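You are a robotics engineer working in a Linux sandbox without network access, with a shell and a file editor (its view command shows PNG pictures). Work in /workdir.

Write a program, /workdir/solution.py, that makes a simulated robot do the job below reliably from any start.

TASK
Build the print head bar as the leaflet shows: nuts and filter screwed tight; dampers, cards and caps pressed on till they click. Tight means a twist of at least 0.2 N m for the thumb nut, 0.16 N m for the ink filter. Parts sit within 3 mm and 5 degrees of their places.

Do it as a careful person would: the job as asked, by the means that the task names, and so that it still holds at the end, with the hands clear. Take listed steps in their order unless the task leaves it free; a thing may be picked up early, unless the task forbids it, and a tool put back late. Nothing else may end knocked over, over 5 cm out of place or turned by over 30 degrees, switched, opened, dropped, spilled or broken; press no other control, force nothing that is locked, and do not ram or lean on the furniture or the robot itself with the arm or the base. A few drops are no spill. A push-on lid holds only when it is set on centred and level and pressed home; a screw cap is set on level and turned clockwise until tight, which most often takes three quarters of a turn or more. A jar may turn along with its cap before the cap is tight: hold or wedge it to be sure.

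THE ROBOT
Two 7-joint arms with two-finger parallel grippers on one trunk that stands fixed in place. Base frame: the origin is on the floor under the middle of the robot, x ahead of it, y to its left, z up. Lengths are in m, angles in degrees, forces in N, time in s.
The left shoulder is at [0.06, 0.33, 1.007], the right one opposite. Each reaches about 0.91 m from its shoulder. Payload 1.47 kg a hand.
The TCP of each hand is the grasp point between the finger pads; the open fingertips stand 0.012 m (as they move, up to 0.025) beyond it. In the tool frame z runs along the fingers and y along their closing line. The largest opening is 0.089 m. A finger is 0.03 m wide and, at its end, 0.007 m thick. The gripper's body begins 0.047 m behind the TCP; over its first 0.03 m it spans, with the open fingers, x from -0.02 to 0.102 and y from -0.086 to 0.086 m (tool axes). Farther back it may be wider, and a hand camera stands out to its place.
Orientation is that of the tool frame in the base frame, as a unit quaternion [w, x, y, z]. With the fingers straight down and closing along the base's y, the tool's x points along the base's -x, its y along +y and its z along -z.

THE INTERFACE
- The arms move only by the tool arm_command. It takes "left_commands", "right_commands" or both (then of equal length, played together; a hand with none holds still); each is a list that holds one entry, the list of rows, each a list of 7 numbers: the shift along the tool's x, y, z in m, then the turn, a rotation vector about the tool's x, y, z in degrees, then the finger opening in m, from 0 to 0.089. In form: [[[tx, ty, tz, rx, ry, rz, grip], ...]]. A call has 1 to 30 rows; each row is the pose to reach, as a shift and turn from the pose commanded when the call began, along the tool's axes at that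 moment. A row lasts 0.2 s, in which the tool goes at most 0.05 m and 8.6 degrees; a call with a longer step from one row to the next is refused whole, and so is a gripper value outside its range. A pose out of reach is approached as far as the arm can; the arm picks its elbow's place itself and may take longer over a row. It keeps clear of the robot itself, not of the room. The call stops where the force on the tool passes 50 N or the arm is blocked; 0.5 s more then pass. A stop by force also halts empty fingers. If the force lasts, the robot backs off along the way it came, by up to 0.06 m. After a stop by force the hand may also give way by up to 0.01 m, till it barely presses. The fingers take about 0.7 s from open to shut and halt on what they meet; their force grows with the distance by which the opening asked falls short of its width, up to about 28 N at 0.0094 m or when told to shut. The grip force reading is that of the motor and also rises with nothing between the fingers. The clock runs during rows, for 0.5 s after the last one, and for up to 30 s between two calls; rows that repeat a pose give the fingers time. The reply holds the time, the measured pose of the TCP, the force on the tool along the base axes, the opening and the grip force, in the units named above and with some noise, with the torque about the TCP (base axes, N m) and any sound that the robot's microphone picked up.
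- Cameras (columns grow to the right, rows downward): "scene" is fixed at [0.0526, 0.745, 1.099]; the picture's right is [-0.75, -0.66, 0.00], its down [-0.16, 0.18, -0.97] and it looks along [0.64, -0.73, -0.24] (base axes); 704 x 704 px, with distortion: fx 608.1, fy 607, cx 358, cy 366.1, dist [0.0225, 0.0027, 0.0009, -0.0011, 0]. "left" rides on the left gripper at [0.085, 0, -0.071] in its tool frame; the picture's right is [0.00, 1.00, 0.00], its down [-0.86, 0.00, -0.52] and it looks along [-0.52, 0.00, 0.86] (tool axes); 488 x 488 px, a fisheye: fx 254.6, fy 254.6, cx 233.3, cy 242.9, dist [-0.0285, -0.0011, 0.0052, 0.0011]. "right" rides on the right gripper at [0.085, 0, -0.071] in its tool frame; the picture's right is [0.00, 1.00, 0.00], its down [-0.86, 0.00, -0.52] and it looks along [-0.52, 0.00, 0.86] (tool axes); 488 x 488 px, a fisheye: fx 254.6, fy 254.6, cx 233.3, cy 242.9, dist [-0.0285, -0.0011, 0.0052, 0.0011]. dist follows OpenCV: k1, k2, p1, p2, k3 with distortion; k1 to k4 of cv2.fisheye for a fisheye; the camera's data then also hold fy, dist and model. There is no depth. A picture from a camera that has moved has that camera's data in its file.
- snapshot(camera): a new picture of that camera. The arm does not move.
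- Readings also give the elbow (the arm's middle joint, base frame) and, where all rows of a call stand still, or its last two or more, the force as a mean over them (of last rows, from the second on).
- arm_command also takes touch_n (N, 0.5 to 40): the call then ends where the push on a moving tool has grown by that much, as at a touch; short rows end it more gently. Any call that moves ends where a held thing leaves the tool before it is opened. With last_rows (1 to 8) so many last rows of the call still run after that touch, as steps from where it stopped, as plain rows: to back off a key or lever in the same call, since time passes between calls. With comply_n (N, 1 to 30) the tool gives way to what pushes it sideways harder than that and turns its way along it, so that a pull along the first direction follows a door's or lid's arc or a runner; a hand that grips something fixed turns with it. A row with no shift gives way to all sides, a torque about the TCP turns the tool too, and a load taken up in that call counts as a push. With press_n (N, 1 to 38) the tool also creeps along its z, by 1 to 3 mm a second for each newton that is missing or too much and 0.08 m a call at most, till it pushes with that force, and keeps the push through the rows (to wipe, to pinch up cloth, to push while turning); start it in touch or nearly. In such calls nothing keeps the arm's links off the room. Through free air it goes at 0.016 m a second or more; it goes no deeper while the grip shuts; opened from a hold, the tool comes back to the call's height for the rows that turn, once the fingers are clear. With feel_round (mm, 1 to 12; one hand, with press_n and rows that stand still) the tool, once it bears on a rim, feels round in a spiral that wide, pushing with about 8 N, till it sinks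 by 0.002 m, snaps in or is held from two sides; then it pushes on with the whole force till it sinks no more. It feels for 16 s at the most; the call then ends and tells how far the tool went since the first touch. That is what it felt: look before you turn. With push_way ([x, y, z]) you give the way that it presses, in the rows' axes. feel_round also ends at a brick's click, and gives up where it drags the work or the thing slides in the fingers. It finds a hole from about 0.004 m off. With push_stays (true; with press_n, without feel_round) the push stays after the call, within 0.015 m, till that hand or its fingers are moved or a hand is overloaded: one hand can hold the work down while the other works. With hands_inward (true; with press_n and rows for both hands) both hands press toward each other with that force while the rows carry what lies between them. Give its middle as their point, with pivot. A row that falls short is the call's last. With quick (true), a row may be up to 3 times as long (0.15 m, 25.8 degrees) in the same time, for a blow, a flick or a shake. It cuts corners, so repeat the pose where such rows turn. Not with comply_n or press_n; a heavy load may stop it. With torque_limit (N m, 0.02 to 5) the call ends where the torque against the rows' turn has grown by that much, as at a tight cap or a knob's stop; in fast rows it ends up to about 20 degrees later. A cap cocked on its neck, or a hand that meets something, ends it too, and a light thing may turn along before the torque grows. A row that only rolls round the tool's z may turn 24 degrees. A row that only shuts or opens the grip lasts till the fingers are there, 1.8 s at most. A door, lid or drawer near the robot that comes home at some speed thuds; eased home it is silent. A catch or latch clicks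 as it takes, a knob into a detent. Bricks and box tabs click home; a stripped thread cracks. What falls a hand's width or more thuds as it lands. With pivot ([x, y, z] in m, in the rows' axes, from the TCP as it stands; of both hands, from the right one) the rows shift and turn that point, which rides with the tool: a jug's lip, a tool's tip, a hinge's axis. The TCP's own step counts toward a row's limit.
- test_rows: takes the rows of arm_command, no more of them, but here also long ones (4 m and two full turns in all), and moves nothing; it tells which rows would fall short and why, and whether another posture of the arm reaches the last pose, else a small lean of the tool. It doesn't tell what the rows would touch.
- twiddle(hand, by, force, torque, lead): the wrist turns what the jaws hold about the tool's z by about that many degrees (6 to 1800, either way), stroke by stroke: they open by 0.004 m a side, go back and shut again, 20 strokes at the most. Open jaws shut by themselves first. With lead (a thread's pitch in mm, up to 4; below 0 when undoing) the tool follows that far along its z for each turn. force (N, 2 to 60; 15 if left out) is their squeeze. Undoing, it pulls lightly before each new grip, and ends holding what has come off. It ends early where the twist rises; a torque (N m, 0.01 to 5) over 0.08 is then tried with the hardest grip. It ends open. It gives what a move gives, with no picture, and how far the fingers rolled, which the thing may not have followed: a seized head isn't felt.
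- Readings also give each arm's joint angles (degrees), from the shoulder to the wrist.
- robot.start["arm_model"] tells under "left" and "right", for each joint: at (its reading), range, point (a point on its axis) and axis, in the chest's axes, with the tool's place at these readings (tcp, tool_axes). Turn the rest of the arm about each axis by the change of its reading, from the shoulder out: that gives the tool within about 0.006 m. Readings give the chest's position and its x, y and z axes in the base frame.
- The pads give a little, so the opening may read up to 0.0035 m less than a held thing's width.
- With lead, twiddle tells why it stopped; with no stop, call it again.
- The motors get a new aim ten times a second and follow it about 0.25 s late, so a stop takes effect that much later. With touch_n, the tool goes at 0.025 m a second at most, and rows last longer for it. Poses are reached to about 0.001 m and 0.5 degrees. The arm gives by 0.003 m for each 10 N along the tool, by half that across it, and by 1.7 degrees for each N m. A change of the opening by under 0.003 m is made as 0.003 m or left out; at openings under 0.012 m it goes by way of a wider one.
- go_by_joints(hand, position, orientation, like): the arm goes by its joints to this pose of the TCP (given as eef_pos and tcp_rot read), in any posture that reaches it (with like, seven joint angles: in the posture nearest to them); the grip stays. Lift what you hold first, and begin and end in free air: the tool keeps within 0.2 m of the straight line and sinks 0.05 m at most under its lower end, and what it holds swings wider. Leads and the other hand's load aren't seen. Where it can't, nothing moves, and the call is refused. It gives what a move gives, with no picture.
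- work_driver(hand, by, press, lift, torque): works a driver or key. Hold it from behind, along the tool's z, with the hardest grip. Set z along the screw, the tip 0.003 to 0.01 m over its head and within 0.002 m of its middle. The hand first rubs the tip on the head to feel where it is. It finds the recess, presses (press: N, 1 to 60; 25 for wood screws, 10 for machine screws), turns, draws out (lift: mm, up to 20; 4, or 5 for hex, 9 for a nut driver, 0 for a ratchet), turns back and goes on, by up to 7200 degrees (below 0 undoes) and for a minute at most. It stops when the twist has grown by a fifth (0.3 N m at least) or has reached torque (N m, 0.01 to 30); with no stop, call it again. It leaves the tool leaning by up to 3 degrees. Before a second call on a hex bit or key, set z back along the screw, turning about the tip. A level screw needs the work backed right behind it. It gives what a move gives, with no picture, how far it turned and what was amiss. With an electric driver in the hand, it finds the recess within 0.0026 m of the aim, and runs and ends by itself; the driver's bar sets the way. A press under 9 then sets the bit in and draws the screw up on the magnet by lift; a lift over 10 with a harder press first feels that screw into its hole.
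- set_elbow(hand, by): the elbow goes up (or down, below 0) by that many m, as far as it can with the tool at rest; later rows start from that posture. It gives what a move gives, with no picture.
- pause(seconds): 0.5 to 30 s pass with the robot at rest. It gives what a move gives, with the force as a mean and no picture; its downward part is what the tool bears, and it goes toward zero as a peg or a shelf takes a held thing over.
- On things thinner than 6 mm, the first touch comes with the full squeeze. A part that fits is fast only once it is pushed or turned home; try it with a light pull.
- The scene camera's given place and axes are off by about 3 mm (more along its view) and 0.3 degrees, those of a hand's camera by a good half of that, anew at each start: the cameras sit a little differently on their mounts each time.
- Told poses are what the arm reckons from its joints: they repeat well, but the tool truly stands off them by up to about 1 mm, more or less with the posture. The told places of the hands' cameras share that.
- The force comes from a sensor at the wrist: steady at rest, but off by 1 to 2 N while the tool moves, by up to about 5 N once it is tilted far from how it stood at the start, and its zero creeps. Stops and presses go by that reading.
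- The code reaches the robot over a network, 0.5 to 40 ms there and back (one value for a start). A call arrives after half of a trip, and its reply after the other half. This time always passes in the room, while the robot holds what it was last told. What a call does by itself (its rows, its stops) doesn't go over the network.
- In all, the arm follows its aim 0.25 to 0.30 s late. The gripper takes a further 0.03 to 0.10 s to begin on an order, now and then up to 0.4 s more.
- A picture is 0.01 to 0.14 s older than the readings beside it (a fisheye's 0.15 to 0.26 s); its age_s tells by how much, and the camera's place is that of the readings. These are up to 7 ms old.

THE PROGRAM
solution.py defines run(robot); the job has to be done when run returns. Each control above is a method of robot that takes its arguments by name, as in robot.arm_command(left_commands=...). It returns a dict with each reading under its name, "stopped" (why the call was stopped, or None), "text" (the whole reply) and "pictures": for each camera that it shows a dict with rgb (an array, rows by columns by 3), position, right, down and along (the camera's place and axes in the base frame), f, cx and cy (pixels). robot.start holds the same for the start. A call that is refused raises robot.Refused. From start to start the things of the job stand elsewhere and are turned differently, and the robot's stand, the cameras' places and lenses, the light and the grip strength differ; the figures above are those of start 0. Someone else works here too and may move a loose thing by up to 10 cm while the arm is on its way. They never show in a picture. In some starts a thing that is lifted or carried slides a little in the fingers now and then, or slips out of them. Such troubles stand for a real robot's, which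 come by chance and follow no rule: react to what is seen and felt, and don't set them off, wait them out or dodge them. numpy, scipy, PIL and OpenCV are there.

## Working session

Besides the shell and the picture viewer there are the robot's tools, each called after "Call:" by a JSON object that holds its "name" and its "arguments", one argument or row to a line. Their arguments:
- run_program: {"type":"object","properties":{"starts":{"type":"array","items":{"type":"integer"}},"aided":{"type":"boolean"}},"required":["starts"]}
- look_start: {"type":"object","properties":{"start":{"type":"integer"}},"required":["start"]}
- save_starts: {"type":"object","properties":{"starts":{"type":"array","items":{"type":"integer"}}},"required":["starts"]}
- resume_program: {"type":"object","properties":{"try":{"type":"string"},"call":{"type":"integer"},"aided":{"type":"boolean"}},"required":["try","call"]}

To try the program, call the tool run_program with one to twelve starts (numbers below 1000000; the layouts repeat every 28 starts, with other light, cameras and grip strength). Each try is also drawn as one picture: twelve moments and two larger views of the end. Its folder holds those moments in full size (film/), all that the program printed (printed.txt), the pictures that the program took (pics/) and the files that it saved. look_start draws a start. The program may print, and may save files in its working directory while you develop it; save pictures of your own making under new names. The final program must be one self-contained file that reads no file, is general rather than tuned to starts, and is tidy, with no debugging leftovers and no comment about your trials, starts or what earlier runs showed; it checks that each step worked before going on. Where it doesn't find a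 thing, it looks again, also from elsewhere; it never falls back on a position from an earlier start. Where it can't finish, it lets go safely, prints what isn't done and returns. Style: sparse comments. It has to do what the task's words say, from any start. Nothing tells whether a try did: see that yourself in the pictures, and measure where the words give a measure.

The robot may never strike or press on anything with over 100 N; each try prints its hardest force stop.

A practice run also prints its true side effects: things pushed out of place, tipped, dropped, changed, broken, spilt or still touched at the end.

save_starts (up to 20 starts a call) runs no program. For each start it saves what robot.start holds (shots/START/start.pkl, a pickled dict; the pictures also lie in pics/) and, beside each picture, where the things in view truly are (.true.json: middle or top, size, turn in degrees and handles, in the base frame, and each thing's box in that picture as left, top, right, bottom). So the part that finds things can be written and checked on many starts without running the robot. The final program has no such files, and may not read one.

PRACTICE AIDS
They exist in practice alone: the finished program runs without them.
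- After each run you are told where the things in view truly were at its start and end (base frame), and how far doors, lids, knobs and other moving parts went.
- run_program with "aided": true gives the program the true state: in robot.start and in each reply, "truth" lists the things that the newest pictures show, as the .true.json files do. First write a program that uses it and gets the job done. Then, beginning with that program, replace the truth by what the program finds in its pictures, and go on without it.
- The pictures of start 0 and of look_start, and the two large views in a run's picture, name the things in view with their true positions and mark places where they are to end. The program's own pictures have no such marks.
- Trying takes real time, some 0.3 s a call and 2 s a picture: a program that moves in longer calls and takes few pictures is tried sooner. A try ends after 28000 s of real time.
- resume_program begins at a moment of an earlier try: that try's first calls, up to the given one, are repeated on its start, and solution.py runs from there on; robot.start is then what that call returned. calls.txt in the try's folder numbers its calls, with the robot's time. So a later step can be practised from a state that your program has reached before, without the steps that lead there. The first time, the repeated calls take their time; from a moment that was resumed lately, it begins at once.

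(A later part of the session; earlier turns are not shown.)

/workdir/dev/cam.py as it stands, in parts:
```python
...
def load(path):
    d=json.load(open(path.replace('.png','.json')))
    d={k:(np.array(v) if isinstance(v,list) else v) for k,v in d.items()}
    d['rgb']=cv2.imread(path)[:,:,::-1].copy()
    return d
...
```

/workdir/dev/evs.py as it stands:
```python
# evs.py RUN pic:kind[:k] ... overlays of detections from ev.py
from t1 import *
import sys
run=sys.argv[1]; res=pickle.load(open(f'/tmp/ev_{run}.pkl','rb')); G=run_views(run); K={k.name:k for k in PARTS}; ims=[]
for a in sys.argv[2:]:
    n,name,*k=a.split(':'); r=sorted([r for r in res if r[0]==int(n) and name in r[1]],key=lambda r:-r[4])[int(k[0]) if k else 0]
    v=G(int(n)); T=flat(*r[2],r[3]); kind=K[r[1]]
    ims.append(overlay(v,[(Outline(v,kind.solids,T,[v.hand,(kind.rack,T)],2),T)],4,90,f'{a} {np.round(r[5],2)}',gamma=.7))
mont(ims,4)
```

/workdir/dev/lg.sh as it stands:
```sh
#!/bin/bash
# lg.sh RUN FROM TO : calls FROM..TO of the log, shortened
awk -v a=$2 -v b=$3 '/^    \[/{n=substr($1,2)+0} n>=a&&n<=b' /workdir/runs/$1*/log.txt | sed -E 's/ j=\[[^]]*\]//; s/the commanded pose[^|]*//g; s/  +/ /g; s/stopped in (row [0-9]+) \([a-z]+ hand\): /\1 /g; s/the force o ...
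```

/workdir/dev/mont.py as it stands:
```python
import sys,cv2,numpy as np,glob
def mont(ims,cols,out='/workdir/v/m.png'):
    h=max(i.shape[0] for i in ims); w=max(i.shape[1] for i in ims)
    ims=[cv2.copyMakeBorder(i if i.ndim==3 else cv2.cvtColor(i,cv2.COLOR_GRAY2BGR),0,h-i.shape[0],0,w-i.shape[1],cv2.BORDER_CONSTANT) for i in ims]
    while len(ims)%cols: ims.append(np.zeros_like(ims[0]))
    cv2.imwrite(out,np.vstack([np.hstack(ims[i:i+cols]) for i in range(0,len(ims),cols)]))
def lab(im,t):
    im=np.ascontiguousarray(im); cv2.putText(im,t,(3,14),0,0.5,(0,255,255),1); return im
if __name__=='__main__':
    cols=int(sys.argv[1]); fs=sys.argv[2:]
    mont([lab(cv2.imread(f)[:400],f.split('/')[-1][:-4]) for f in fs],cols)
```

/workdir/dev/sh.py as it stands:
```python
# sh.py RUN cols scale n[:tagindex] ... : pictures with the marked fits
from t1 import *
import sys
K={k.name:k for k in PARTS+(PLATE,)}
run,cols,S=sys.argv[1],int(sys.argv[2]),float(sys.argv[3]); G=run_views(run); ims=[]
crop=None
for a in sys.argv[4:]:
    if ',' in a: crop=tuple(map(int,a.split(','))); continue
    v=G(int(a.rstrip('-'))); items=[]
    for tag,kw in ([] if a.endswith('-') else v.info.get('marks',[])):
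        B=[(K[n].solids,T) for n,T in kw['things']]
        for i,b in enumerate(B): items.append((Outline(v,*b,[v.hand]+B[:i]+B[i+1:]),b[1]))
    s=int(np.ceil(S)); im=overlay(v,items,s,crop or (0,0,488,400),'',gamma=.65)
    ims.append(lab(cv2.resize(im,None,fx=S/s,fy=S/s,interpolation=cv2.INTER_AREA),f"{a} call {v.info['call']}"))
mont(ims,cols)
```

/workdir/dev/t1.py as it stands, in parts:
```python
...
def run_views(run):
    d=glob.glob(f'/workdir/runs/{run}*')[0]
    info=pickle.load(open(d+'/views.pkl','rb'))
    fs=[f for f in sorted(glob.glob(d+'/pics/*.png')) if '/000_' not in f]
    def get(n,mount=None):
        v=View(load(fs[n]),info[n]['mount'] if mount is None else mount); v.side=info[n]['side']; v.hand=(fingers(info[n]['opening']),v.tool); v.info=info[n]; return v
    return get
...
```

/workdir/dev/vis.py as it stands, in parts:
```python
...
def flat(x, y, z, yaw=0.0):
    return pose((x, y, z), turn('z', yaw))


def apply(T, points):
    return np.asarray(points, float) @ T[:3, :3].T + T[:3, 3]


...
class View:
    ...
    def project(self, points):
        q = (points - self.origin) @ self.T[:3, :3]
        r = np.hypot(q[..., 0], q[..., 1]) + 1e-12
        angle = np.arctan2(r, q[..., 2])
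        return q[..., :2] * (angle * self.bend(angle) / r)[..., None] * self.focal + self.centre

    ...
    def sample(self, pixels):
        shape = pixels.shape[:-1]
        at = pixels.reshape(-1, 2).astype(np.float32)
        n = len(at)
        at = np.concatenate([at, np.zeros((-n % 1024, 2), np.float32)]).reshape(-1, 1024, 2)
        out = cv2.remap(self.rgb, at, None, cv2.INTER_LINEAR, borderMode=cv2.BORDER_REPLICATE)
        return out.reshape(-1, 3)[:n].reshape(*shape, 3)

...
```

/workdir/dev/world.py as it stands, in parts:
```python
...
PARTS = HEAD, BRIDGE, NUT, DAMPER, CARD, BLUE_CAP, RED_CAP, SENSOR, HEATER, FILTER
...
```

```bash
cd /workdir/dev; cat dv.py; ls /tmp/ev_*; python3 - <<'E'
import pickle,numpy as np
res=pickle.load(open('/tmp/ev_014_start2.pkl','rb'))
for name in ('thumb nut','driver card','ink damper'):
    print(name)
    for r in sorted([r for r in res if r[1]==name and r[4]>0.3],key=lambda r:r[0])[:45]:
        print('  ',r[0],(r[2][:2]*1000).round(0),round(r[4],2),np.round(r[5],2))
E
```

```text
from vis import *
from cam import load,save
from mont import mont,lab
import glob
np.set_printoptions(precision=4,suppress=True,linewidth=160)
def V(run,n,mount=np.eye(4)):
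    f=glob.glob(f'/workdir/runs/{run}*/pics/{n:03d}_*t.png')[0]
    v=View(load(f),mount); v.side='left' if 'left' in f.split('/')[-1] else 'right'; return v
def overlay(v,items,S=2,crop=None,name='',gamma=0.8):
    im=np.clip(255*(np.clip(v.rgb,0,None)/255)**gamma,0,255).astype(np.uint8)[:,:,::-1]
    im=cv2.resize(im,None,fx=S,fy=S,interpolation=cv2.INTER_CUBIC)
    allp=[]
    for o,T in items:
        if not len(o.points): continue
        e,w=o.search(T,3); r=o.misfit(T,e); px=o.pixels(T); allp.append(px)
        for p,ww,rr in zip(px,w,r):
            c=(0,255,0) if ww>0 and abs(rr)<0.7 else ((0,200,255) if ww>0 else (0,0,255))
            q=((p+0.5)*S-0.5).round().astype(int); cv2.rectangle(im,tuple(q),tuple(q+1),c,-1)
    if crop is not None:
        if np.isscalar(crop):
            m=np.vstack(allp); m=(m.min(0)+m.max(0))/2; x0,y0=np.clip(m-crop/2,0,488-crop).astype(int); crop=(x0,y0,x0+crop,y0+crop)
        im=im[crop[1]*S:crop[3]*S,crop[0]*S:crop[2]*S]
    return lab(im,name)
/tmp/ev_014_start2.pkl
thumb nut
   3 [ 634. -235.] 0.34 [0.34 1.   0.39]
   4 [ 628. -234.] 0.44 [0.44 1.   0.42]
   7 [ 635. -224.] 0.39 [0.45 0.75 0.2 ]
   8 [540. 242.] 0.58 [0.62 0.86 0.45]
   8 [528. 350.] 0.61 [0.68 0.81 0.44]
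   9 [541. 243.] 0.68 [0.79 0.74 0.43]
   9 [529. 352.] 0.64 [0.81 0.64 0.38]
   10 [541. 242.] 0.52 [0.69 0.57 0.38]
   18 [528. 352.] 0.58 [0.75 0.58 0.4 ]
   33 [540. 244.] 0.51 [0.8  0.41 0.38]
   43 [541. 242.] 0.54 [0.59 0.83 0.45]
   43 [528. 351.] 0.58 [0.65 0.8  0.43]
   44 [542. 243.] 0.69 [0.79 0.77 0.43]
   44 [530. 352.] 0.62 [0.76 0.68 0.39]
   45 [ 634. -234.] 0.38 [0.38 1.   0.41]
   46 [ 628. -234.] 0.41 [0.41 1.   0.43]
   55 [539. 242.] 0.54 [0.74 0.53 0.5 ]
   55 [527. 350.] 0.44 [0.71 0.39 0.44]
   56 [526. 352.] 0.39 [0.54 0.52 0.25]
   57 [541. 242.] 0.57 [0.62 0.84 0.46]
   57 [528. 351.] 0.59 [0.65 0.82 0.44]
   58 [541. 242.] 0.71 [0.81 0.77 0.45]
   58 [529. 352.] 0.6 [0.75 0.65 0.39]
   59 [ 633. -234.] 0.34 [0.34 1.   0.4 ]
   60 [ 629. -234.] 0.42 [0.42 1.   0.42]
   61 [526. 350.] 0.45 [0.7  0.41 0.36]
   63 [540. 242.] 0.57 [0.62 0.84 0.45]
   63 [528. 351.] 0.54 [0.6  0.81 0.43]
   64 [541. 243.] 0.67 [0.79 0.72 0.44]
   64 [529. 352.] 0.66 [0.81 0.66 0.39]
   65 [ 633. -235.] 0.34 [0.34 1.   0.41]
   66 [ 628. -237.] 0.45 [0.45 1.   0.44]
   69 [541. 242.] 0.57 [0.62 0.85 0.45]
   69 [529. 350.] 0.58 [0.65 0.79 0.42]
   70 [542. 243.] 0.67 [0.78 0.73 0.43]
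   70 [530. 352.] 0.58 [0.72 0.64 0.39]
   71 [ 634. -234.] 0.31 [0.31 1.   0.41]
   72 [ 630. -234.] 0.43 [0.43 1.   0.44]
   73 [527. 350.] 0.45 [0.71 0.41 0.45]
   75 [540. 242.] 0.57 [0.62 0.84 0.46]
   75 [528. 351.] 0.54 [0.61 0.8  0.44]
   76 [541. 243.] 0.65 [0.76 0.73 0.43]
   76 [529. 352.] 0.6 [0.75 0.64 0.39]
   77 [ 634. -235.] 0.34 [0.34 1.   0.4 ]
   78 [ 629. -234.] 0.44 [0.44 1.   0.43]
driver card
   3 [ 736. -308.] 0.43 [0.53 0.65 0.27]
   3 [ 712. -268.] 0.43 [0.55 0.61 0.26]
   4 [ 712. -266.] 0.54 [0.58 0.88 0.37]
   4 [ 786. -390.] 0.67 [0.73 0.85 0.35]
   4 [ 736. -306.] 0.33 [0.36 0.86 0.3 ]
   4 [ 762. -350.] 0.56 [0.62 0.84 0.29]
   45 [ 712. -267.] 0.51 [0.63 0.64 0.29]
   45 [ 736. -307.] 0.45 [0.56 0.66 0.27]
   46 [ 712. -266.] 0.65 [0.71 0.85 0.41]
   46 [ 785. -390.] 0.58 [0.65 0.81 0.33]
   46 [ 737. -309.] 0.49 [0.51 0.91 0.32]
   46 [ 762. -350.] 0.46 [0.5  0.85 0.28]
   59 [ 712. -266.] 0.44 [0.56 0.62 0.29]
   59 [ 735. -307.] 0.43 [0.52 0.67 0.28]
   60 [ 712. -266.] 0.58 [0.61 0.92 0.39]
   60 [ 785. -391.] 0.69 [0.76 0.82 0.34]
   60 [ 737. -308.] 0.51 [0.53 0.93 0.32]
   60 [ 761. -349.] 0.65 [0.7  0.87 0.28]
   65 [ 734. -307.] 0.39 [0.48 0.67 0.27]
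   65 [ 711. -267.] 0.46 [0.58 0.62 0.27]
   66 [ 712. -267.] 0.61 [0.65 0.88 0.35]
   66 [ 737. -308.] 0.57 [0.59 0.93 0.34]
   66 [ 785. -391.] 0.62 [0.69 0.81 0.32]
   66 [ 761. -349.] 0.59 [0.62 0.91 0.27]
   71 [ 712. -267.] 0.45 [0.58 0.6  0.3 ]
   71 [ 736. -308.] 0.38 [0.48 0.61 0.26]
   72 [ 738. -308.] 0.52 [0.54 0.92 0.34]
   72 [ 714. -267.] 0.66 [0.71 0.85 0.33]
   72 [ 787. -391.] 0.63 [0.69 0.81 0.31]
   72 [ 762. -350.] 0.6 [0.63 0.89 0.3 ]
   77 [ 712. -267.] 0.46 [0.58 0.62 0.27]
   77 [ 736. -308.] 0.38 [0.48 0.63 0.26]
   78 [ 712. -266.] 0.63 [0.67 0.87 0.41]
   78 [ 736. -308.] 0.53 [0.55 0.92 0.32]
   78 [ 785. -390.] 0.61 [0.68 0.81 0.31]
   78 [ 762. -352.] 0.48 [0.51 0.86 0.28]
   115 [ 736. -307.] 0.52 [0.55 0.87 0.46]
   115 [ 712. -266.] 0.44 [0.48 0.87 0.39]
   115 [ 785. -390.] 0.39 [0.45 0.75 0.31]
   115 [ 761. -348.] 0.35 [0.38 0.85 0.25]
   116 [ 712. -266.] 0.51 [0.56 0.83 0.41]
   116 [ 785. -390.] 0.49 [0.57 0.76 0.4 ]
   116 [ 736. -307.] 0.42 [0.45 0.88 0.37]
   116 [ 761. -349.] 0.53 [0.57 0.86 0.35]
   117 [ 737. -307.] 0.54 [0.57 0.88 0.44]
ink damper
   2 [844. -19.] 0.39 [0.44 0.8  0.37]
   2 [845. -54.] 0.33 [0.37 0.77 0.37]
   2 [606. 200.] 0.53 [0.68 0.61 0.35]
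   2 [844. -37.] 0.36 [0.39 0.82 0.3 ]
   4 [844. -42.] 0.31 [0.37 0.72 0.36]
   7 [606. 198.] 0.63 [0.74 0.72 0.43]
   7 [706. 162.] 0.59 [0.68 0.76 0.38]
   7 [844. -54.] 0.3 [0.34 0.79 0.33]
   7 [842. -17.] 0.3 [0.35 0.75 0.31]
   8 [706. 163.] 0.81 [0.85 0.89 0.5 ]
   8 [522. 284.] 0.65 [0.75 0.75 0.45]
   8 [606. 200.] 0.73 [0.79 0.85 0.41]
   8 [584. 421.] 0.68 [0.77 0.78 0.39]
   9 [522. 284.] 0.73 [0.81 0.8  0.41]
   9 [866. 218.] 0.39 [0.53 0.55 0.32]
   9 [607. 201.] 0.62 [0.75 0.68 0.32]
   9 [870. 249.] 0.38 [0.46 0.68 0.3 ]
   9 [707. 165.] 0.53 [0.59 0.8  0.29]
   10 [606. 201.] 0.63 [0.72 0.75 0.37]
   10 [707. 165.] 0.64 [0.7  0.84 0.36]
   18 [606. 201.] 0.68 [0.81 0.71 0.56]
   18 [522. 284.] 0.66 [0.8  0.68 0.52]
   18 [584. 422.] 0.58 [0.74 0.61 0.48]
   18 [707. 166.] 0.58 [0.65 0.82 0.37]
   25 [607. 202.] 0.66 [0.78 0.72 0.52]
   25 [585. 423.] 0.56 [0.74 0.57 0.45]
   25 [707. 166.] 0.54 [0.61 0.79 0.3 ]
   33 [606. 201.] 0.67 [0.79 0.71 0.52]
   33 [584. 423.] 0.61 [0.75 0.65 0.49]
   43 [706. 165.] 0.83 [0.88 0.87 0.51]
   43 [522. 284.] 0.7 [0.76 0.84 0.48]
   43 [584. 422.] 0.7 [0.76 0.84 0.4 ]
   43 [606. 201.] 0.73 [0.8  0.84 0.39]
   44 [523. 284.] 0.61 [0.76 0.64 0.42]
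   44 [872. 248.] 0.4 [0.48 0.7  0.33]
   44 [708. 165.] 0.63 [0.66 0.9  0.33]
   44 [607. 201.] 0.61 [0.73 0.7  0.32]
   44 [866. 218.] 0.37 [0.5  0.56 0.31]
   46 [844. -42.] 0.31 [0.36 0.74 0.36]
   55 [605. 200.] 0.83 [0.87 0.92 0.61]
   55 [521. 283.] 0.75 [0.78 0.91 0.48]
   56 [583. 422.] 0.68 [0.74 0.85 0.53]
   56 [521. 284.] 0.72 [0.76 0.9  0.49]
   57 [707. 164.] 0.84 [0.88 0.91 0.51]
   57 [522. 284.] 0.62 [0.73 0.72 0.47]
```

```bash
cd /workdir/dev; python3 evs.py 014_start2 115:card:0 115:card:1 115:card:2 116:card:0 55:nut:0 55:nut:1 56:nut:0 9:nut:0 55:damper:0 9:damper:1 4:card:0 3:card:0
```

```text
(no output)
```

View /workdir/v/m.png

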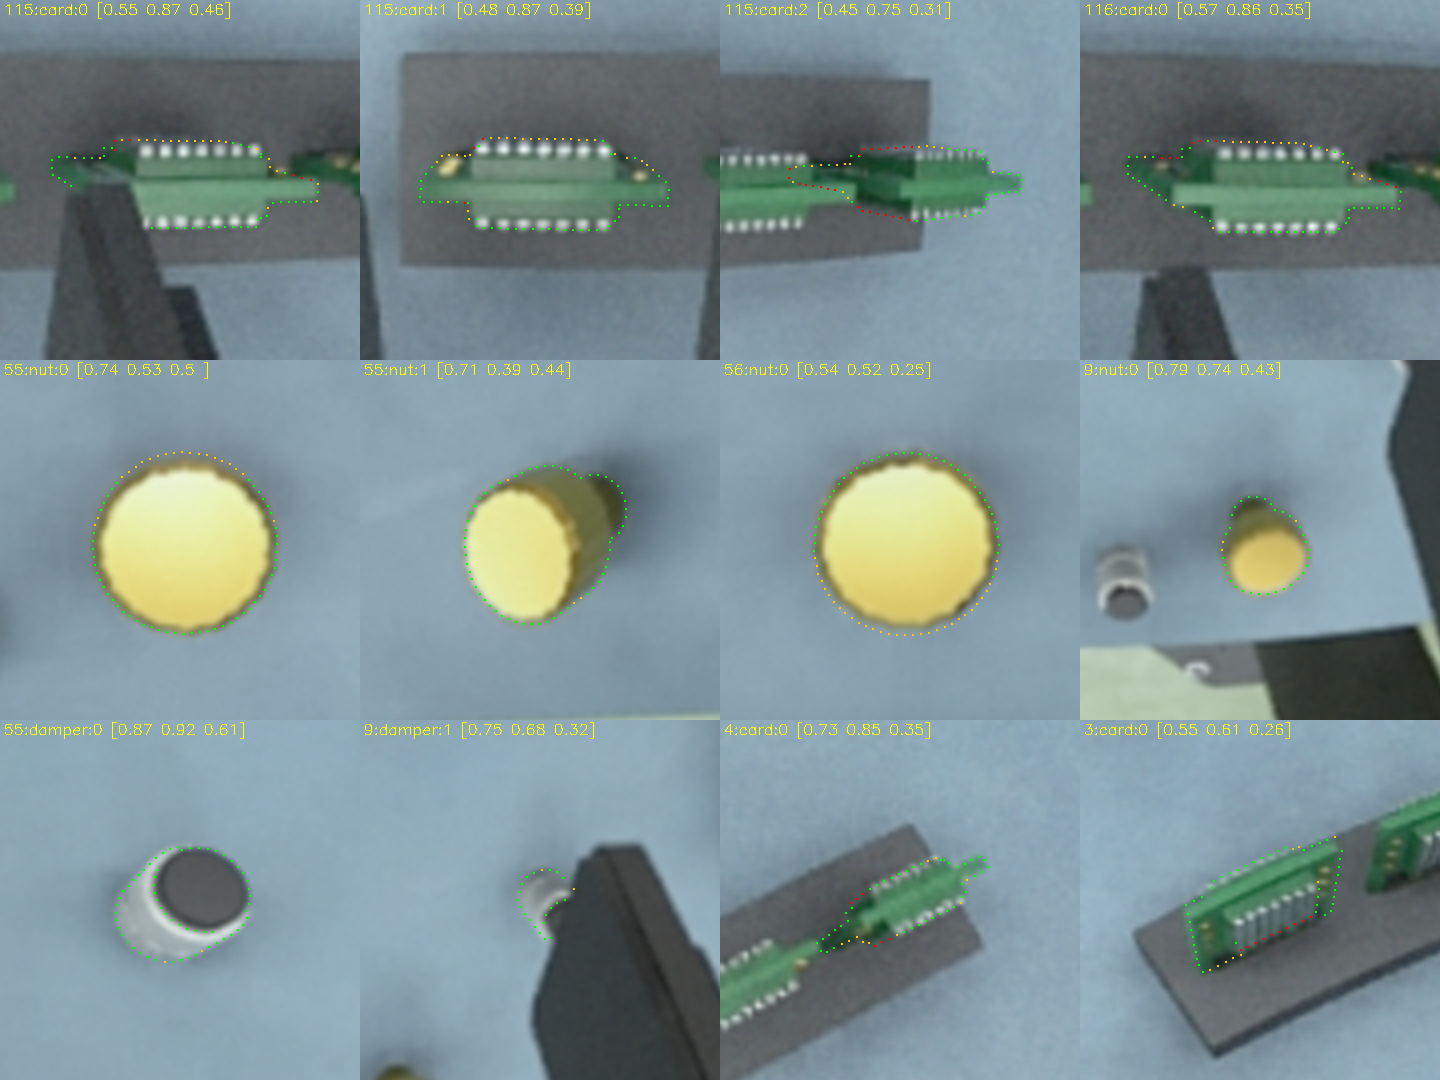

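```bash
cd /workdir/dev; grep -o "the commanded pose[^|]*" /workdir/runs/014_start2/log.txt | sed -E 's/[0-9.]+/N/g' | sort | uniq -c; ./lg.sh 014_start2 222 256 260; ./lg.sh 014_start2 440 470 330
```

```text
      3 the commanded pose is now the measured one
      1 the commanded pose is now the measured one stopped in row N (right hand): the held thing left the tool; the commanded pose is now the measured one
      1 the commanded pose is now the measured one the left tool went since the first touch: [N, N, -N] 
      2 the commanded pose is now the measured one the right tool went since the first touch: [N, N, -N] 
      9 the commanded pose now lies on the row's line, as far along as the tool got stopped in row N (left hand): the force on the tool changed by as much as was asked; the commanded pose now lies on the row's line, as far along as the tool got
      8 the commanded pose now lies on the row's line, as far along as the tool got stopped in row N (right hand): the force on the tool changed by as much as was asked; the commanded pose now lies on the row's line, as far along as the tool got
 [222] t=348.4 l p=[669.2 143.7 838.3] F=[0.4 0.3 1. ] M=[-0.07, 0.09, 0.02] w=29.6 g=0.0 
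 [223] picture 79
 scan: ink damper [707.2 164.9] 0 q0.76; ink damper [606.7 200.7] -0 q0.63
plan 1.96 15 -0.00 [709.4 166.2 772. ] yaw -150.0 tilt 15.0 30 0.55
 [224] t=350.9 l p=[709.3 166.8 800. ] F=[0.3 0.1 1. ] M=[-0.06, 0.07, 0.03] w=29.6 g=0.1 
 [225] t=353.7 l p=[710.1 165.4 772.3] F=[ 0.1 -0.1 1. ] M=[-0.03, 0.05, 0.04] w=29.6 g=0.1 
 [226] picture 80
before closing [ 0.61 0.52 -0. ] [-0. 0. -0.] 0.43 tool off [-0.06 0.75 -0.45] [-0.3 -0. -0.2]
 [227] t=354.7 l p=[709.9 165.6 772.5] F=[0.3 0.1 1.3] M=[-0.09, 0.06, 0.02] w=15.7 g=22.6 
 [228] picture 81
in hand [ 0.71 -0.54 -0. ] [0. 0. 0.] 0.21
 [229] t=356.6 l p=[709.4 165.8 792.4] F=[0.6 0.1 0.9] M=[-0.05, 0.1, 0.02] w=15.7 g=23.0 
 [230] t=357.8 l p=[708.8 165.1 847.5] F=[ 0.2 -0.1 0.7] M=[-0.01, 0.06, 0.04] w=15.7 g=23.1 
 [231] t=359.6 l p=[707.6 -23.5 847.1] F=[0.2 0.4 0.6] M=[-0.08, 0.06, 0.01] w=15.7 g=22.5 
 [232] t=360.8 l p=[709.6 -24.2 835. ] F=[0.2 0.3 0.8] M=[-0.05, 0.06, 0.02] w=15.7 g=23.0 
 [233] picture 82
held [-0.1 -0.02 -0. ] [-0. 0. -0.] 0.23
plate [0.79 0.77 0.09] [-0. 0. 0.1] 0.83
off [ 0.69 -1.11] [ 0.71 1.11 -0.29] [ 0. 0.1 -0. ]
 [234] t=361.9 l p=[709. -22.7 834.8] F=[0.5 0.2 0.8] M=[-0.05, 0.1, 0.01] w=15.7 g=22.8 
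 [235] picture 83
held [ 0.01 -0.03 -0.01] [-0. 0. -0.] 0.24
plate [0.6 0.66 0.25] [ 0. -0. 0.1] 0.85
off [0.07 0.48] [-0.01 -0.48 0.1 ] [ 0. 0.1 -0. ]
 STATE 235
 [236] t=365.3 l p=[709.7 -23.1 825.9] F=[0.8 0.7 1.8] M=[-0.06, 0.05, 0.02] w=15.7 g=23.0 row 14 TOUCH; 
height 2.58 [ 1.23 -0.29 -2.35] [-0.1 -0.5 -0. ]
 [237] picture 84
 [238] t=367.9 l p=[709.9 -23.3 825.7] F=[-1.2 1.7 7.7] M=[-0.05, 0.15, 0.01] w=15.7 g=22.9 
pressed 8 2.40
 [239] t=370.5 l p=[710.5 -23.7 825.5] F=[-3.7 4.3 13.6] M=[0.01, 0.25, 0.0] w=15.7 g=23.1 
pressed 14 2.19
 [240] t=373.1 l p=[710.7 -23.6 824.5] F=[-7.6 6.4 19.6] M=[0.09, 0.34, 0.0] w=15.7 g=22.8 heard: snap
pressed 20 1.19
 [241] t=375.7 l p=[711. -23.5 824.4] F=[-9.8 7.5 26.1] M=[0.13, 0.42, -0.02] w=15.7 g=22.2 
pressed 26 1.09
 [242] picture 85
 [243] t=377.6 l p=[710.9 -23.4 824.5] F=[0.1 0.6 1. ] M=[-0.1, 0.04, 0.0] w=22.0 g=0.1 
 [244] t=379.4 l p=[709. -23.6 837.6] F=[0.1 0.4 0.8] M=[-0.08, 0.04, 0.0] w=22.0 g=0.1 
 [245] picture 86
==== seat 8 ink damper t=379.4
 STATE 245
plan 1.0 5 -0.00 [613.6 200.7 772.7] yaw -180.0 tilt 5.0 0 0.47
 [246] t=380.8 l p=[709.3 -23.4 859.6] F=[0.2 0.7 0.8] M=[-0.12, 0.05, -0.01] w=22.0 g=0.1 
 [247] t=383.0 l p=[547.9 200.2 860. ] F=[0.3 0.4 0.6] M=[-0.08, 0.05, 0.02] w=29.9 g=0.1 
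 [248] t=384.1 l p=[548.7 201. 837.9] F=[0.4 0.4 0.7] M=[-0.09, 0.06, 0.03] w=29.9 g=0.2 
 [249] picture 87
 scan: ink damper [606.3 200. ] 0 q0.79; thumb nut [540.7 240.8] -0 q0.54
plan 1.0 5 -0.00 [613.2 200. 772.7] yaw -180.0 tilt 5.0 0 0.47
 [250] t=386.8 l p=[612.9 200.7 801.1] F=[0.3 0.3 0.6] M=[-0.06, 0.05, 0.02] w=29.9 g=0.1 
 [251] t=389.6 l p=[614.1 200. 772.7] F=[0.1 0.4 1. ] M=[-0.07, 0.02, 0.02] w=29.9 g=0.0 
 [252] picture 88
before closing [0. 0. 0.] [ 0. 0. -0.] 0.0 tool off [0.96 0. 0.05] [-0.2 0.1 0.1]
 [253] t=390.9 l p=[614.1 200.1 772.6] F=[0.4 0.5 0.9] M=[-0.09, 0.06, 0.02] w=0.0 g=18.9 
 [254] picture 89
 [255] t=391.9 l p=[614.1 200.1 772.7] F=[0.3 0.3 1. ] M=[-0.06, 0.06, 0.02] w=29.9 g=0.0 
 [256] t=393.5 l p=[612.9 199.2 813.4] F=[0.3 0.4 0.8] M=[-0.07, 0.04, 0.01] w=29.9 g=0.1 
SETBACK the jaws missed the ink damper
==== seat 8 ink damper t=393.5
 STATE 256
plan 1.0 5 -0.00 [613.2 200. 772.7] yaw -180.0 tilt 5.0 0 0.47
 [440] t=613.1 r p=[ 677. -289.8 837.3] F=[ 0.4 -1. -0.2] M=[0.17, 0.06, 0.06] w=40.0 g=0.0 
 [441] picture 145
 scan: red cap [ 680.1 -185.7] 0 q0.82; ink filter [ 634.5 -239.1] 0 q0.74; driver card [ 761.8 -347.9] 32 q0.54
 [442] t=615.0 r p=[ 708.1 -270.3 828.9] F=[ 0.4 -0.6 0. ] M=[0.1, 0.07, 0.05] w=40.0 g=0.0 
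 [443] t=617.8 r p=[ 709.7 -271.1 801.9] F=[ 0.1 -0.2 0.4] M=[0.09, 0.06, 0.04] w=40.0 g=0.1 
 [444] picture 146
before closing [-0.57 0.24 0. ] [-0. -0. -0.6] 0.53 tool off [ 0.5 0.85 -0.72] [-0.2 0.3 0.3]
 [445] t=618.9 r p=[ 709.1 -269.9 802.5] F=[-0.1 1.7 1.3] M=[0.2, 0.12, 0.07] w=36.5 g=22.4 
 [446] picture 147
in hand [ 0.65 0.6 -0. ] [-0. 0. -0.1] 0.34
 [447] t=620.7 r p=[ 709. -271.2 822.2] F=[ 0.3 -0.7 -0.4] M=[0.12, 0.05, 0.03] w=36.5 g=23.0 
 [448] t=622.1 r p=[ 708.9 -271.1 883.3] F=[ 0.7 -0.8 -0.3] M=[0.12, 0.11, 0.05] w=36.5 g=22.7 
 [449] t=624.3 r p=[735.9 -24.1 883.3] F=[0.2 0. 0.1] M=[0.02, 0.06, 0.01] w=36.5 g=22.9 
 [450] t=625.9 r p=[736.9 -24.9 837.5] F=[ 0.2 -0.8 -0.2] M=[0.13, 0.03, 0.04] w=36.5 g=23.1 
 [451] picture 148
held [-1.27 -0.15 0.05] [ 0. -0.1 -0. ] 0.39
plate [ 1.03 0.81 -0.45] [-0. -0. 0.1] 0.74
off [-0.95 -1.36] [-1.06 1.47 -0.53] [ 0.1 0.2 -0. ]
 [452] t=627.0 r p=[738.4 -23.1 837.4] F=[ 0.2 -0.7 -0.4] M=[0.11, 0.03, 0.04] w=36.5 g=22.3 
 [453] picture 149
held [-0.16 -0.08 0. ] [ 0. -0.1 0. ] 0.38
plate [ 1.1 1.2 -0.25] [-0. -0. 0.1] 0.75
off [-0.13 0.22] [-0.33 -0.07 -0.24] [ 0.2 0.3 -0. ]
 STATE 453
 [454] t=629.2 r p=[739.1 -23.2 833.9] F=[ 1. -0.8 1.4] M=[0.14, 0.03, 0.04] w=36.5 g=22.9 row 8 TOUCH; 
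height 9.27 [ 2.49 0.15 -8.93] [ 0.1 -0. 0.1]
 [455] picture 150
 [456] t=646.5 r p=[734.2 -23.6 829.6] F=[5.9 6.1 6.3] M=[0.46, -0.17, -0.1] w=36.0 g=23.0 the right tool went since the first touch: [-0.00, -0.00, -0.00]
felt 4.94 [-3.35 0.59 -6.03] [1. 1.3 0.4]
 [457] t=649.1 r p=[734.1 -23.6 829.6] F=[5.2 5.6 7.4] M=[0.46, -0.13, -0.09] w=36.0 g=22.2 
pressed 8 4.94
 [458] t=651.7 r p=[734. -23.6 829.6] F=[ 1.7 4. 13.3] M=[0.34, 0.0, -0.07] w=36.0 g=22.7 
pressed 14 4.94
 [459] t=654.2 r p=[734.2 -23.8 828.8] F=[-1.9 1.8 19.4] M=[0.33, 0.13, -0.05] w=36.0 g=22.9 
pressed 20 4.14
 [460] t=656.9 r p=[735.6 -22.9 824.4] F=[-2.6 2.2 25.7] M=[0.13, 0.03, 0.05] w=36.0 g=22.4 heard: snap
pressed 26 -0.25
 [461] picture 151
 [462] t=658.7 r p=[735.4 -23. 824.3] F=[ 0.4 -1.2 0.1] M=[0.18, 0.07, 0.06] w=40.9 g=0.2 
 [463] t=660.5 r p=[732.3 -30.3 833.2] F=[ 0.8 -0.2 0.1] M=[0.14, 0.06, 0.04] w=41.2 g=0.7 
 [464] picture 152
==== seat 14 driver card t=660.5
 STATE 464
plan 3.8 35 0.00 [ 771. -397.8 797.7] yaw -149.9 tilt 35.0 30 0.53
 [465] t=661.9 r p=[731.5 -30.2 859.3] F=[ 0.7 -0.7 -0.2] M=[0.12, 0.1, 0.03] w=40.9 g=0.1 
 [466] t=664.8 r p=[ 778.6 -393.2 861.8] F=[ 0.7 -0.8 0. ] M=[0.11, 0.09, 0.1] w=40.9 g=0.0 
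 [467] t=666.0 r p=[ 777.1 -394.5 837.6] F=[ 0.4 -0.7 0.1] M=[0.08, 0.06, 0.08] w=40.9 g=0.0 
 [468] picture 153
 scan: 
SETBACK the driver card is not where it was
==== seat 14 driver card t=666.0
 STATE 468
 [469] t=667.0 r p=[ 776.9 -394.3 839.5] F=[ 0.4 -0.7 -0.3] M=[0.1, 0.04, 0.09] w=40.9 g=0.1 
 [470] t=669.0 r p=[ 579.6 -401.1 959.1] F=[ 0.8 -0.5 -0.4] M=[0.09, 0.13, 0.03] w=40.9 g=0.1 
```

```bash
cd /workdir/dev; ./lg.sh 014_start2 256 275 200 | grep -v "^ \[.*t=" ; python3 sh.py 014_start2 4 0.8 87- 88- 89- 90- 91- 79- 80- 81-; sed -n 1,60p /workdir/runs/014_start2/printed.txt; ls /workdir/runs/014_start2
```

```text
SETBACK the jaws missed the ink damper
==== seat 8 ink damper t=393.5
 STATE 256
plan 1.0 5 -0.00 [613.2 200. 772.7] yaw -180.0 tilt 5.0 0 0.47
 [260] picture 90
 scan: ink damper [560.5 118.7] 0 q0.66; ink damper [522.2 283.4] -0 q0.52
plan 1.0 5 -0.00 [567.4 118.7 772.7] yaw 180.0 tilt 5.0 0 0.45
 [263] picture 91
 scan: ink damper [560.2 117.9] 0 q0.71
plan 1.0 5 -0.00 [567. 117.9 772.7] yaw -180.0 tilt 5.0 0 0.45
 [266] picture 92
before closing [-0.1 0.08 0. ] [-0. -0. 0.] 0.17 tool off [ 0.42 -0.45 -0.19] [-0.2 0.2 -0. ]
 [268] picture 93
in hand [-0.03 0.21 0. ] [-0. -0. -0.] 0.05
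 [273] picture 94
held [ 0.18 0.06 -0.01] [-0. 0. 0.] 0.08
plate [0.2 0.86 0.21] [-0. -0. 0.] 0.78
off [-0.71 -1.09] [-0.81 0.89 0.89] [-0.3 0. -0.1]
 [275] picture 95
held [ 0.12 0.13 -0.01] [-0. 0. -0.] 0.09
plate [0.07 0.78 0.14] [ 0. -0. 0.1] 0.80
off [0.18 0.05] [ 0.21 0.15 -0.1 ] [ 0.4 -0. -0.1]
 STATE 275
calls.txt
film
film.png
log.txt
pics
printed.txt
solution.py
states.pkl
views.pkl
```

View /workdir/v/m.png

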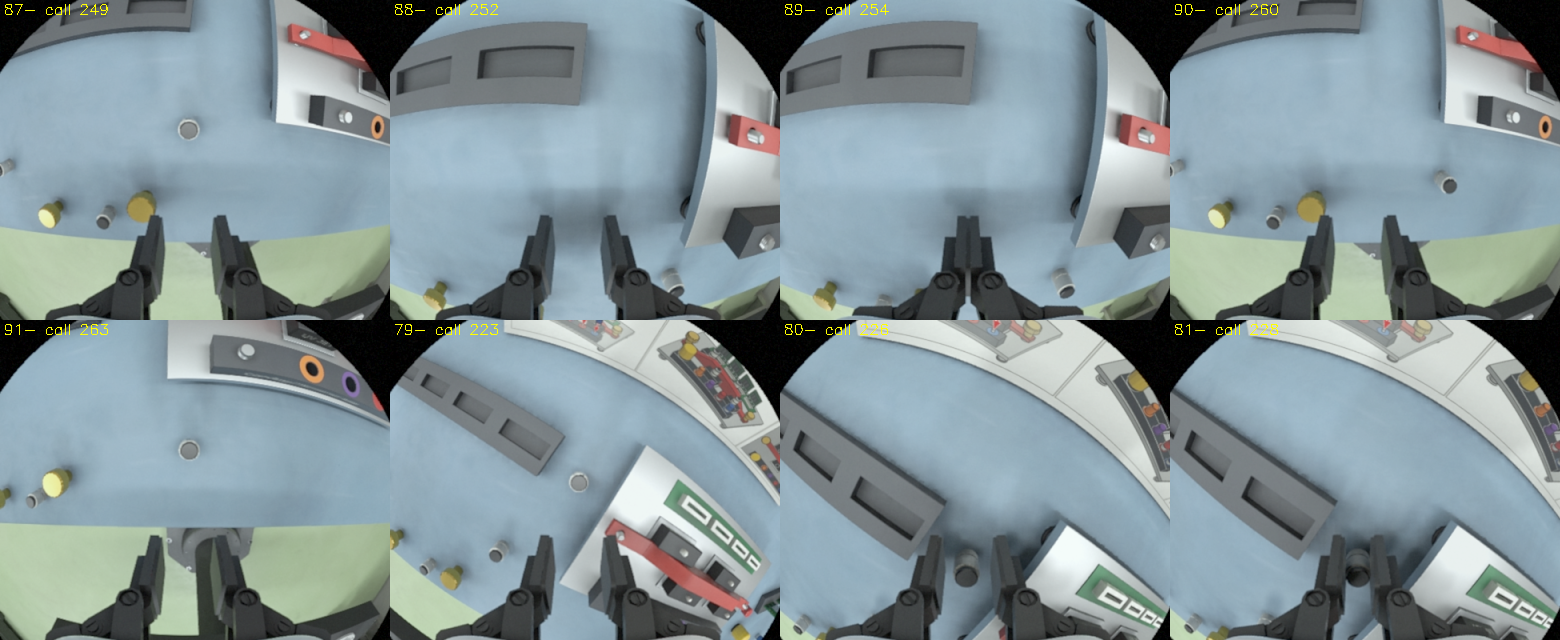

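```bash
cd /workdir/dev; python3 - <<'E'
from t1 import *
G=run_views('014_start2')
res=pickle.load(open('/tmp/ev_014_start2.pkl','rb'))
K={k.name:k for k in PARTS}
for n,name in ((55,'thumb nut'),(56,'thumb nut'),(9,'thumb nut'),(115,'driver card'),(87,'ink damper')):
    v=G(n)
    for r in sorted([r for r in res if r[0]==n and r[1]==name],key=lambda r:-r[4])[:2]:
        k=K[name]; T=flat(*r[2],r[3])
        pts=[(x,0,k.height) for x in ((-.009,-.004,0,.004,.009) if name=='thumb nut' else (0,))]
        print(n,name,[tuple(v.sample(v.project(apply(T,[p])))[0].round().astype(int)) for p in pts], v.rgb.reshape(-1,3).max(0))
E
```

```text
55 thumb nut [(np.int64(216), np.int64(195), np.int64(85)), (np.int64(224), np.int64(214), np.int64(107)), (np.int64(224), np.int64(227), np.int64(130)), (np.int64(224), np.int64(236), np.int64(156)), (np.int64(226), np.int64(238), np.int64(189))] [229.918  240.     216.3095]
55 thumb nut [(np.int64(222), np.int64(224), np.int64(127)), (np.int64(222), np.int64(222), np.int64(126)), (np.int64(222), np.int64(222), np.int64(125)), (np.int64(223), np.int64(224), np.int64(126)), (np.int64(223), np.int64(224), np.int64(127))] [229.918  240.     216.3095]
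56 thumb nut [(np.int64(203), np.int64(179), np.int64(75)), (np.int64(217), np.int64(198), np.int64(89)), (np.int64(219), np.int64(215), np.int64(111)), (np.int64(219), np.int64(228), np.int64(134)), (np.int64(219), np.int64(232), np.int64(162))] [219.1406 231.8182 207.375 ]
9 thumb nut [(np.int64(207), np.int64(188), np.int64(105)), (np.int64(207), np.int64(182), np.int64(79)), (np.int64(201), np.int64(176), np.int64(75)), (np.int64(193), np.int64(169), np.int64(71)), (np.int64(182), np.int64(160), np.int64(71))] [235.7143 246.2069 242.7108]
9 thumb nut [(np.int64(104), np.int64(96), np.int64(56)), (np.int64(107), np.int64(92), np.int64(35)), (np.int64(106), np.int64(92), np.int64(33)), (np.int64(106), np.int64(91), np.int64(34)), (np.int64(109), np.int64(92), np.int64(34))] [235.7143 246.2069 242.7108]
115 driver card [(np.int64(83), np.int64(134), np.int64(99))] [235.7143 239.5973 239.8214]
115 driver card [(np.int64(89), np.int64(131), np.int64(103))] [235.7143 239.5973 239.8214]
87 ink damper [(np.int64(97), np.int64(102), np.int64(103))] [226.2097 236.4238 234.2442]
87 ink damper [(np.int64(47), np.int64(50), np.int64(50))] [226.2097 236.4238 234.2442]
```

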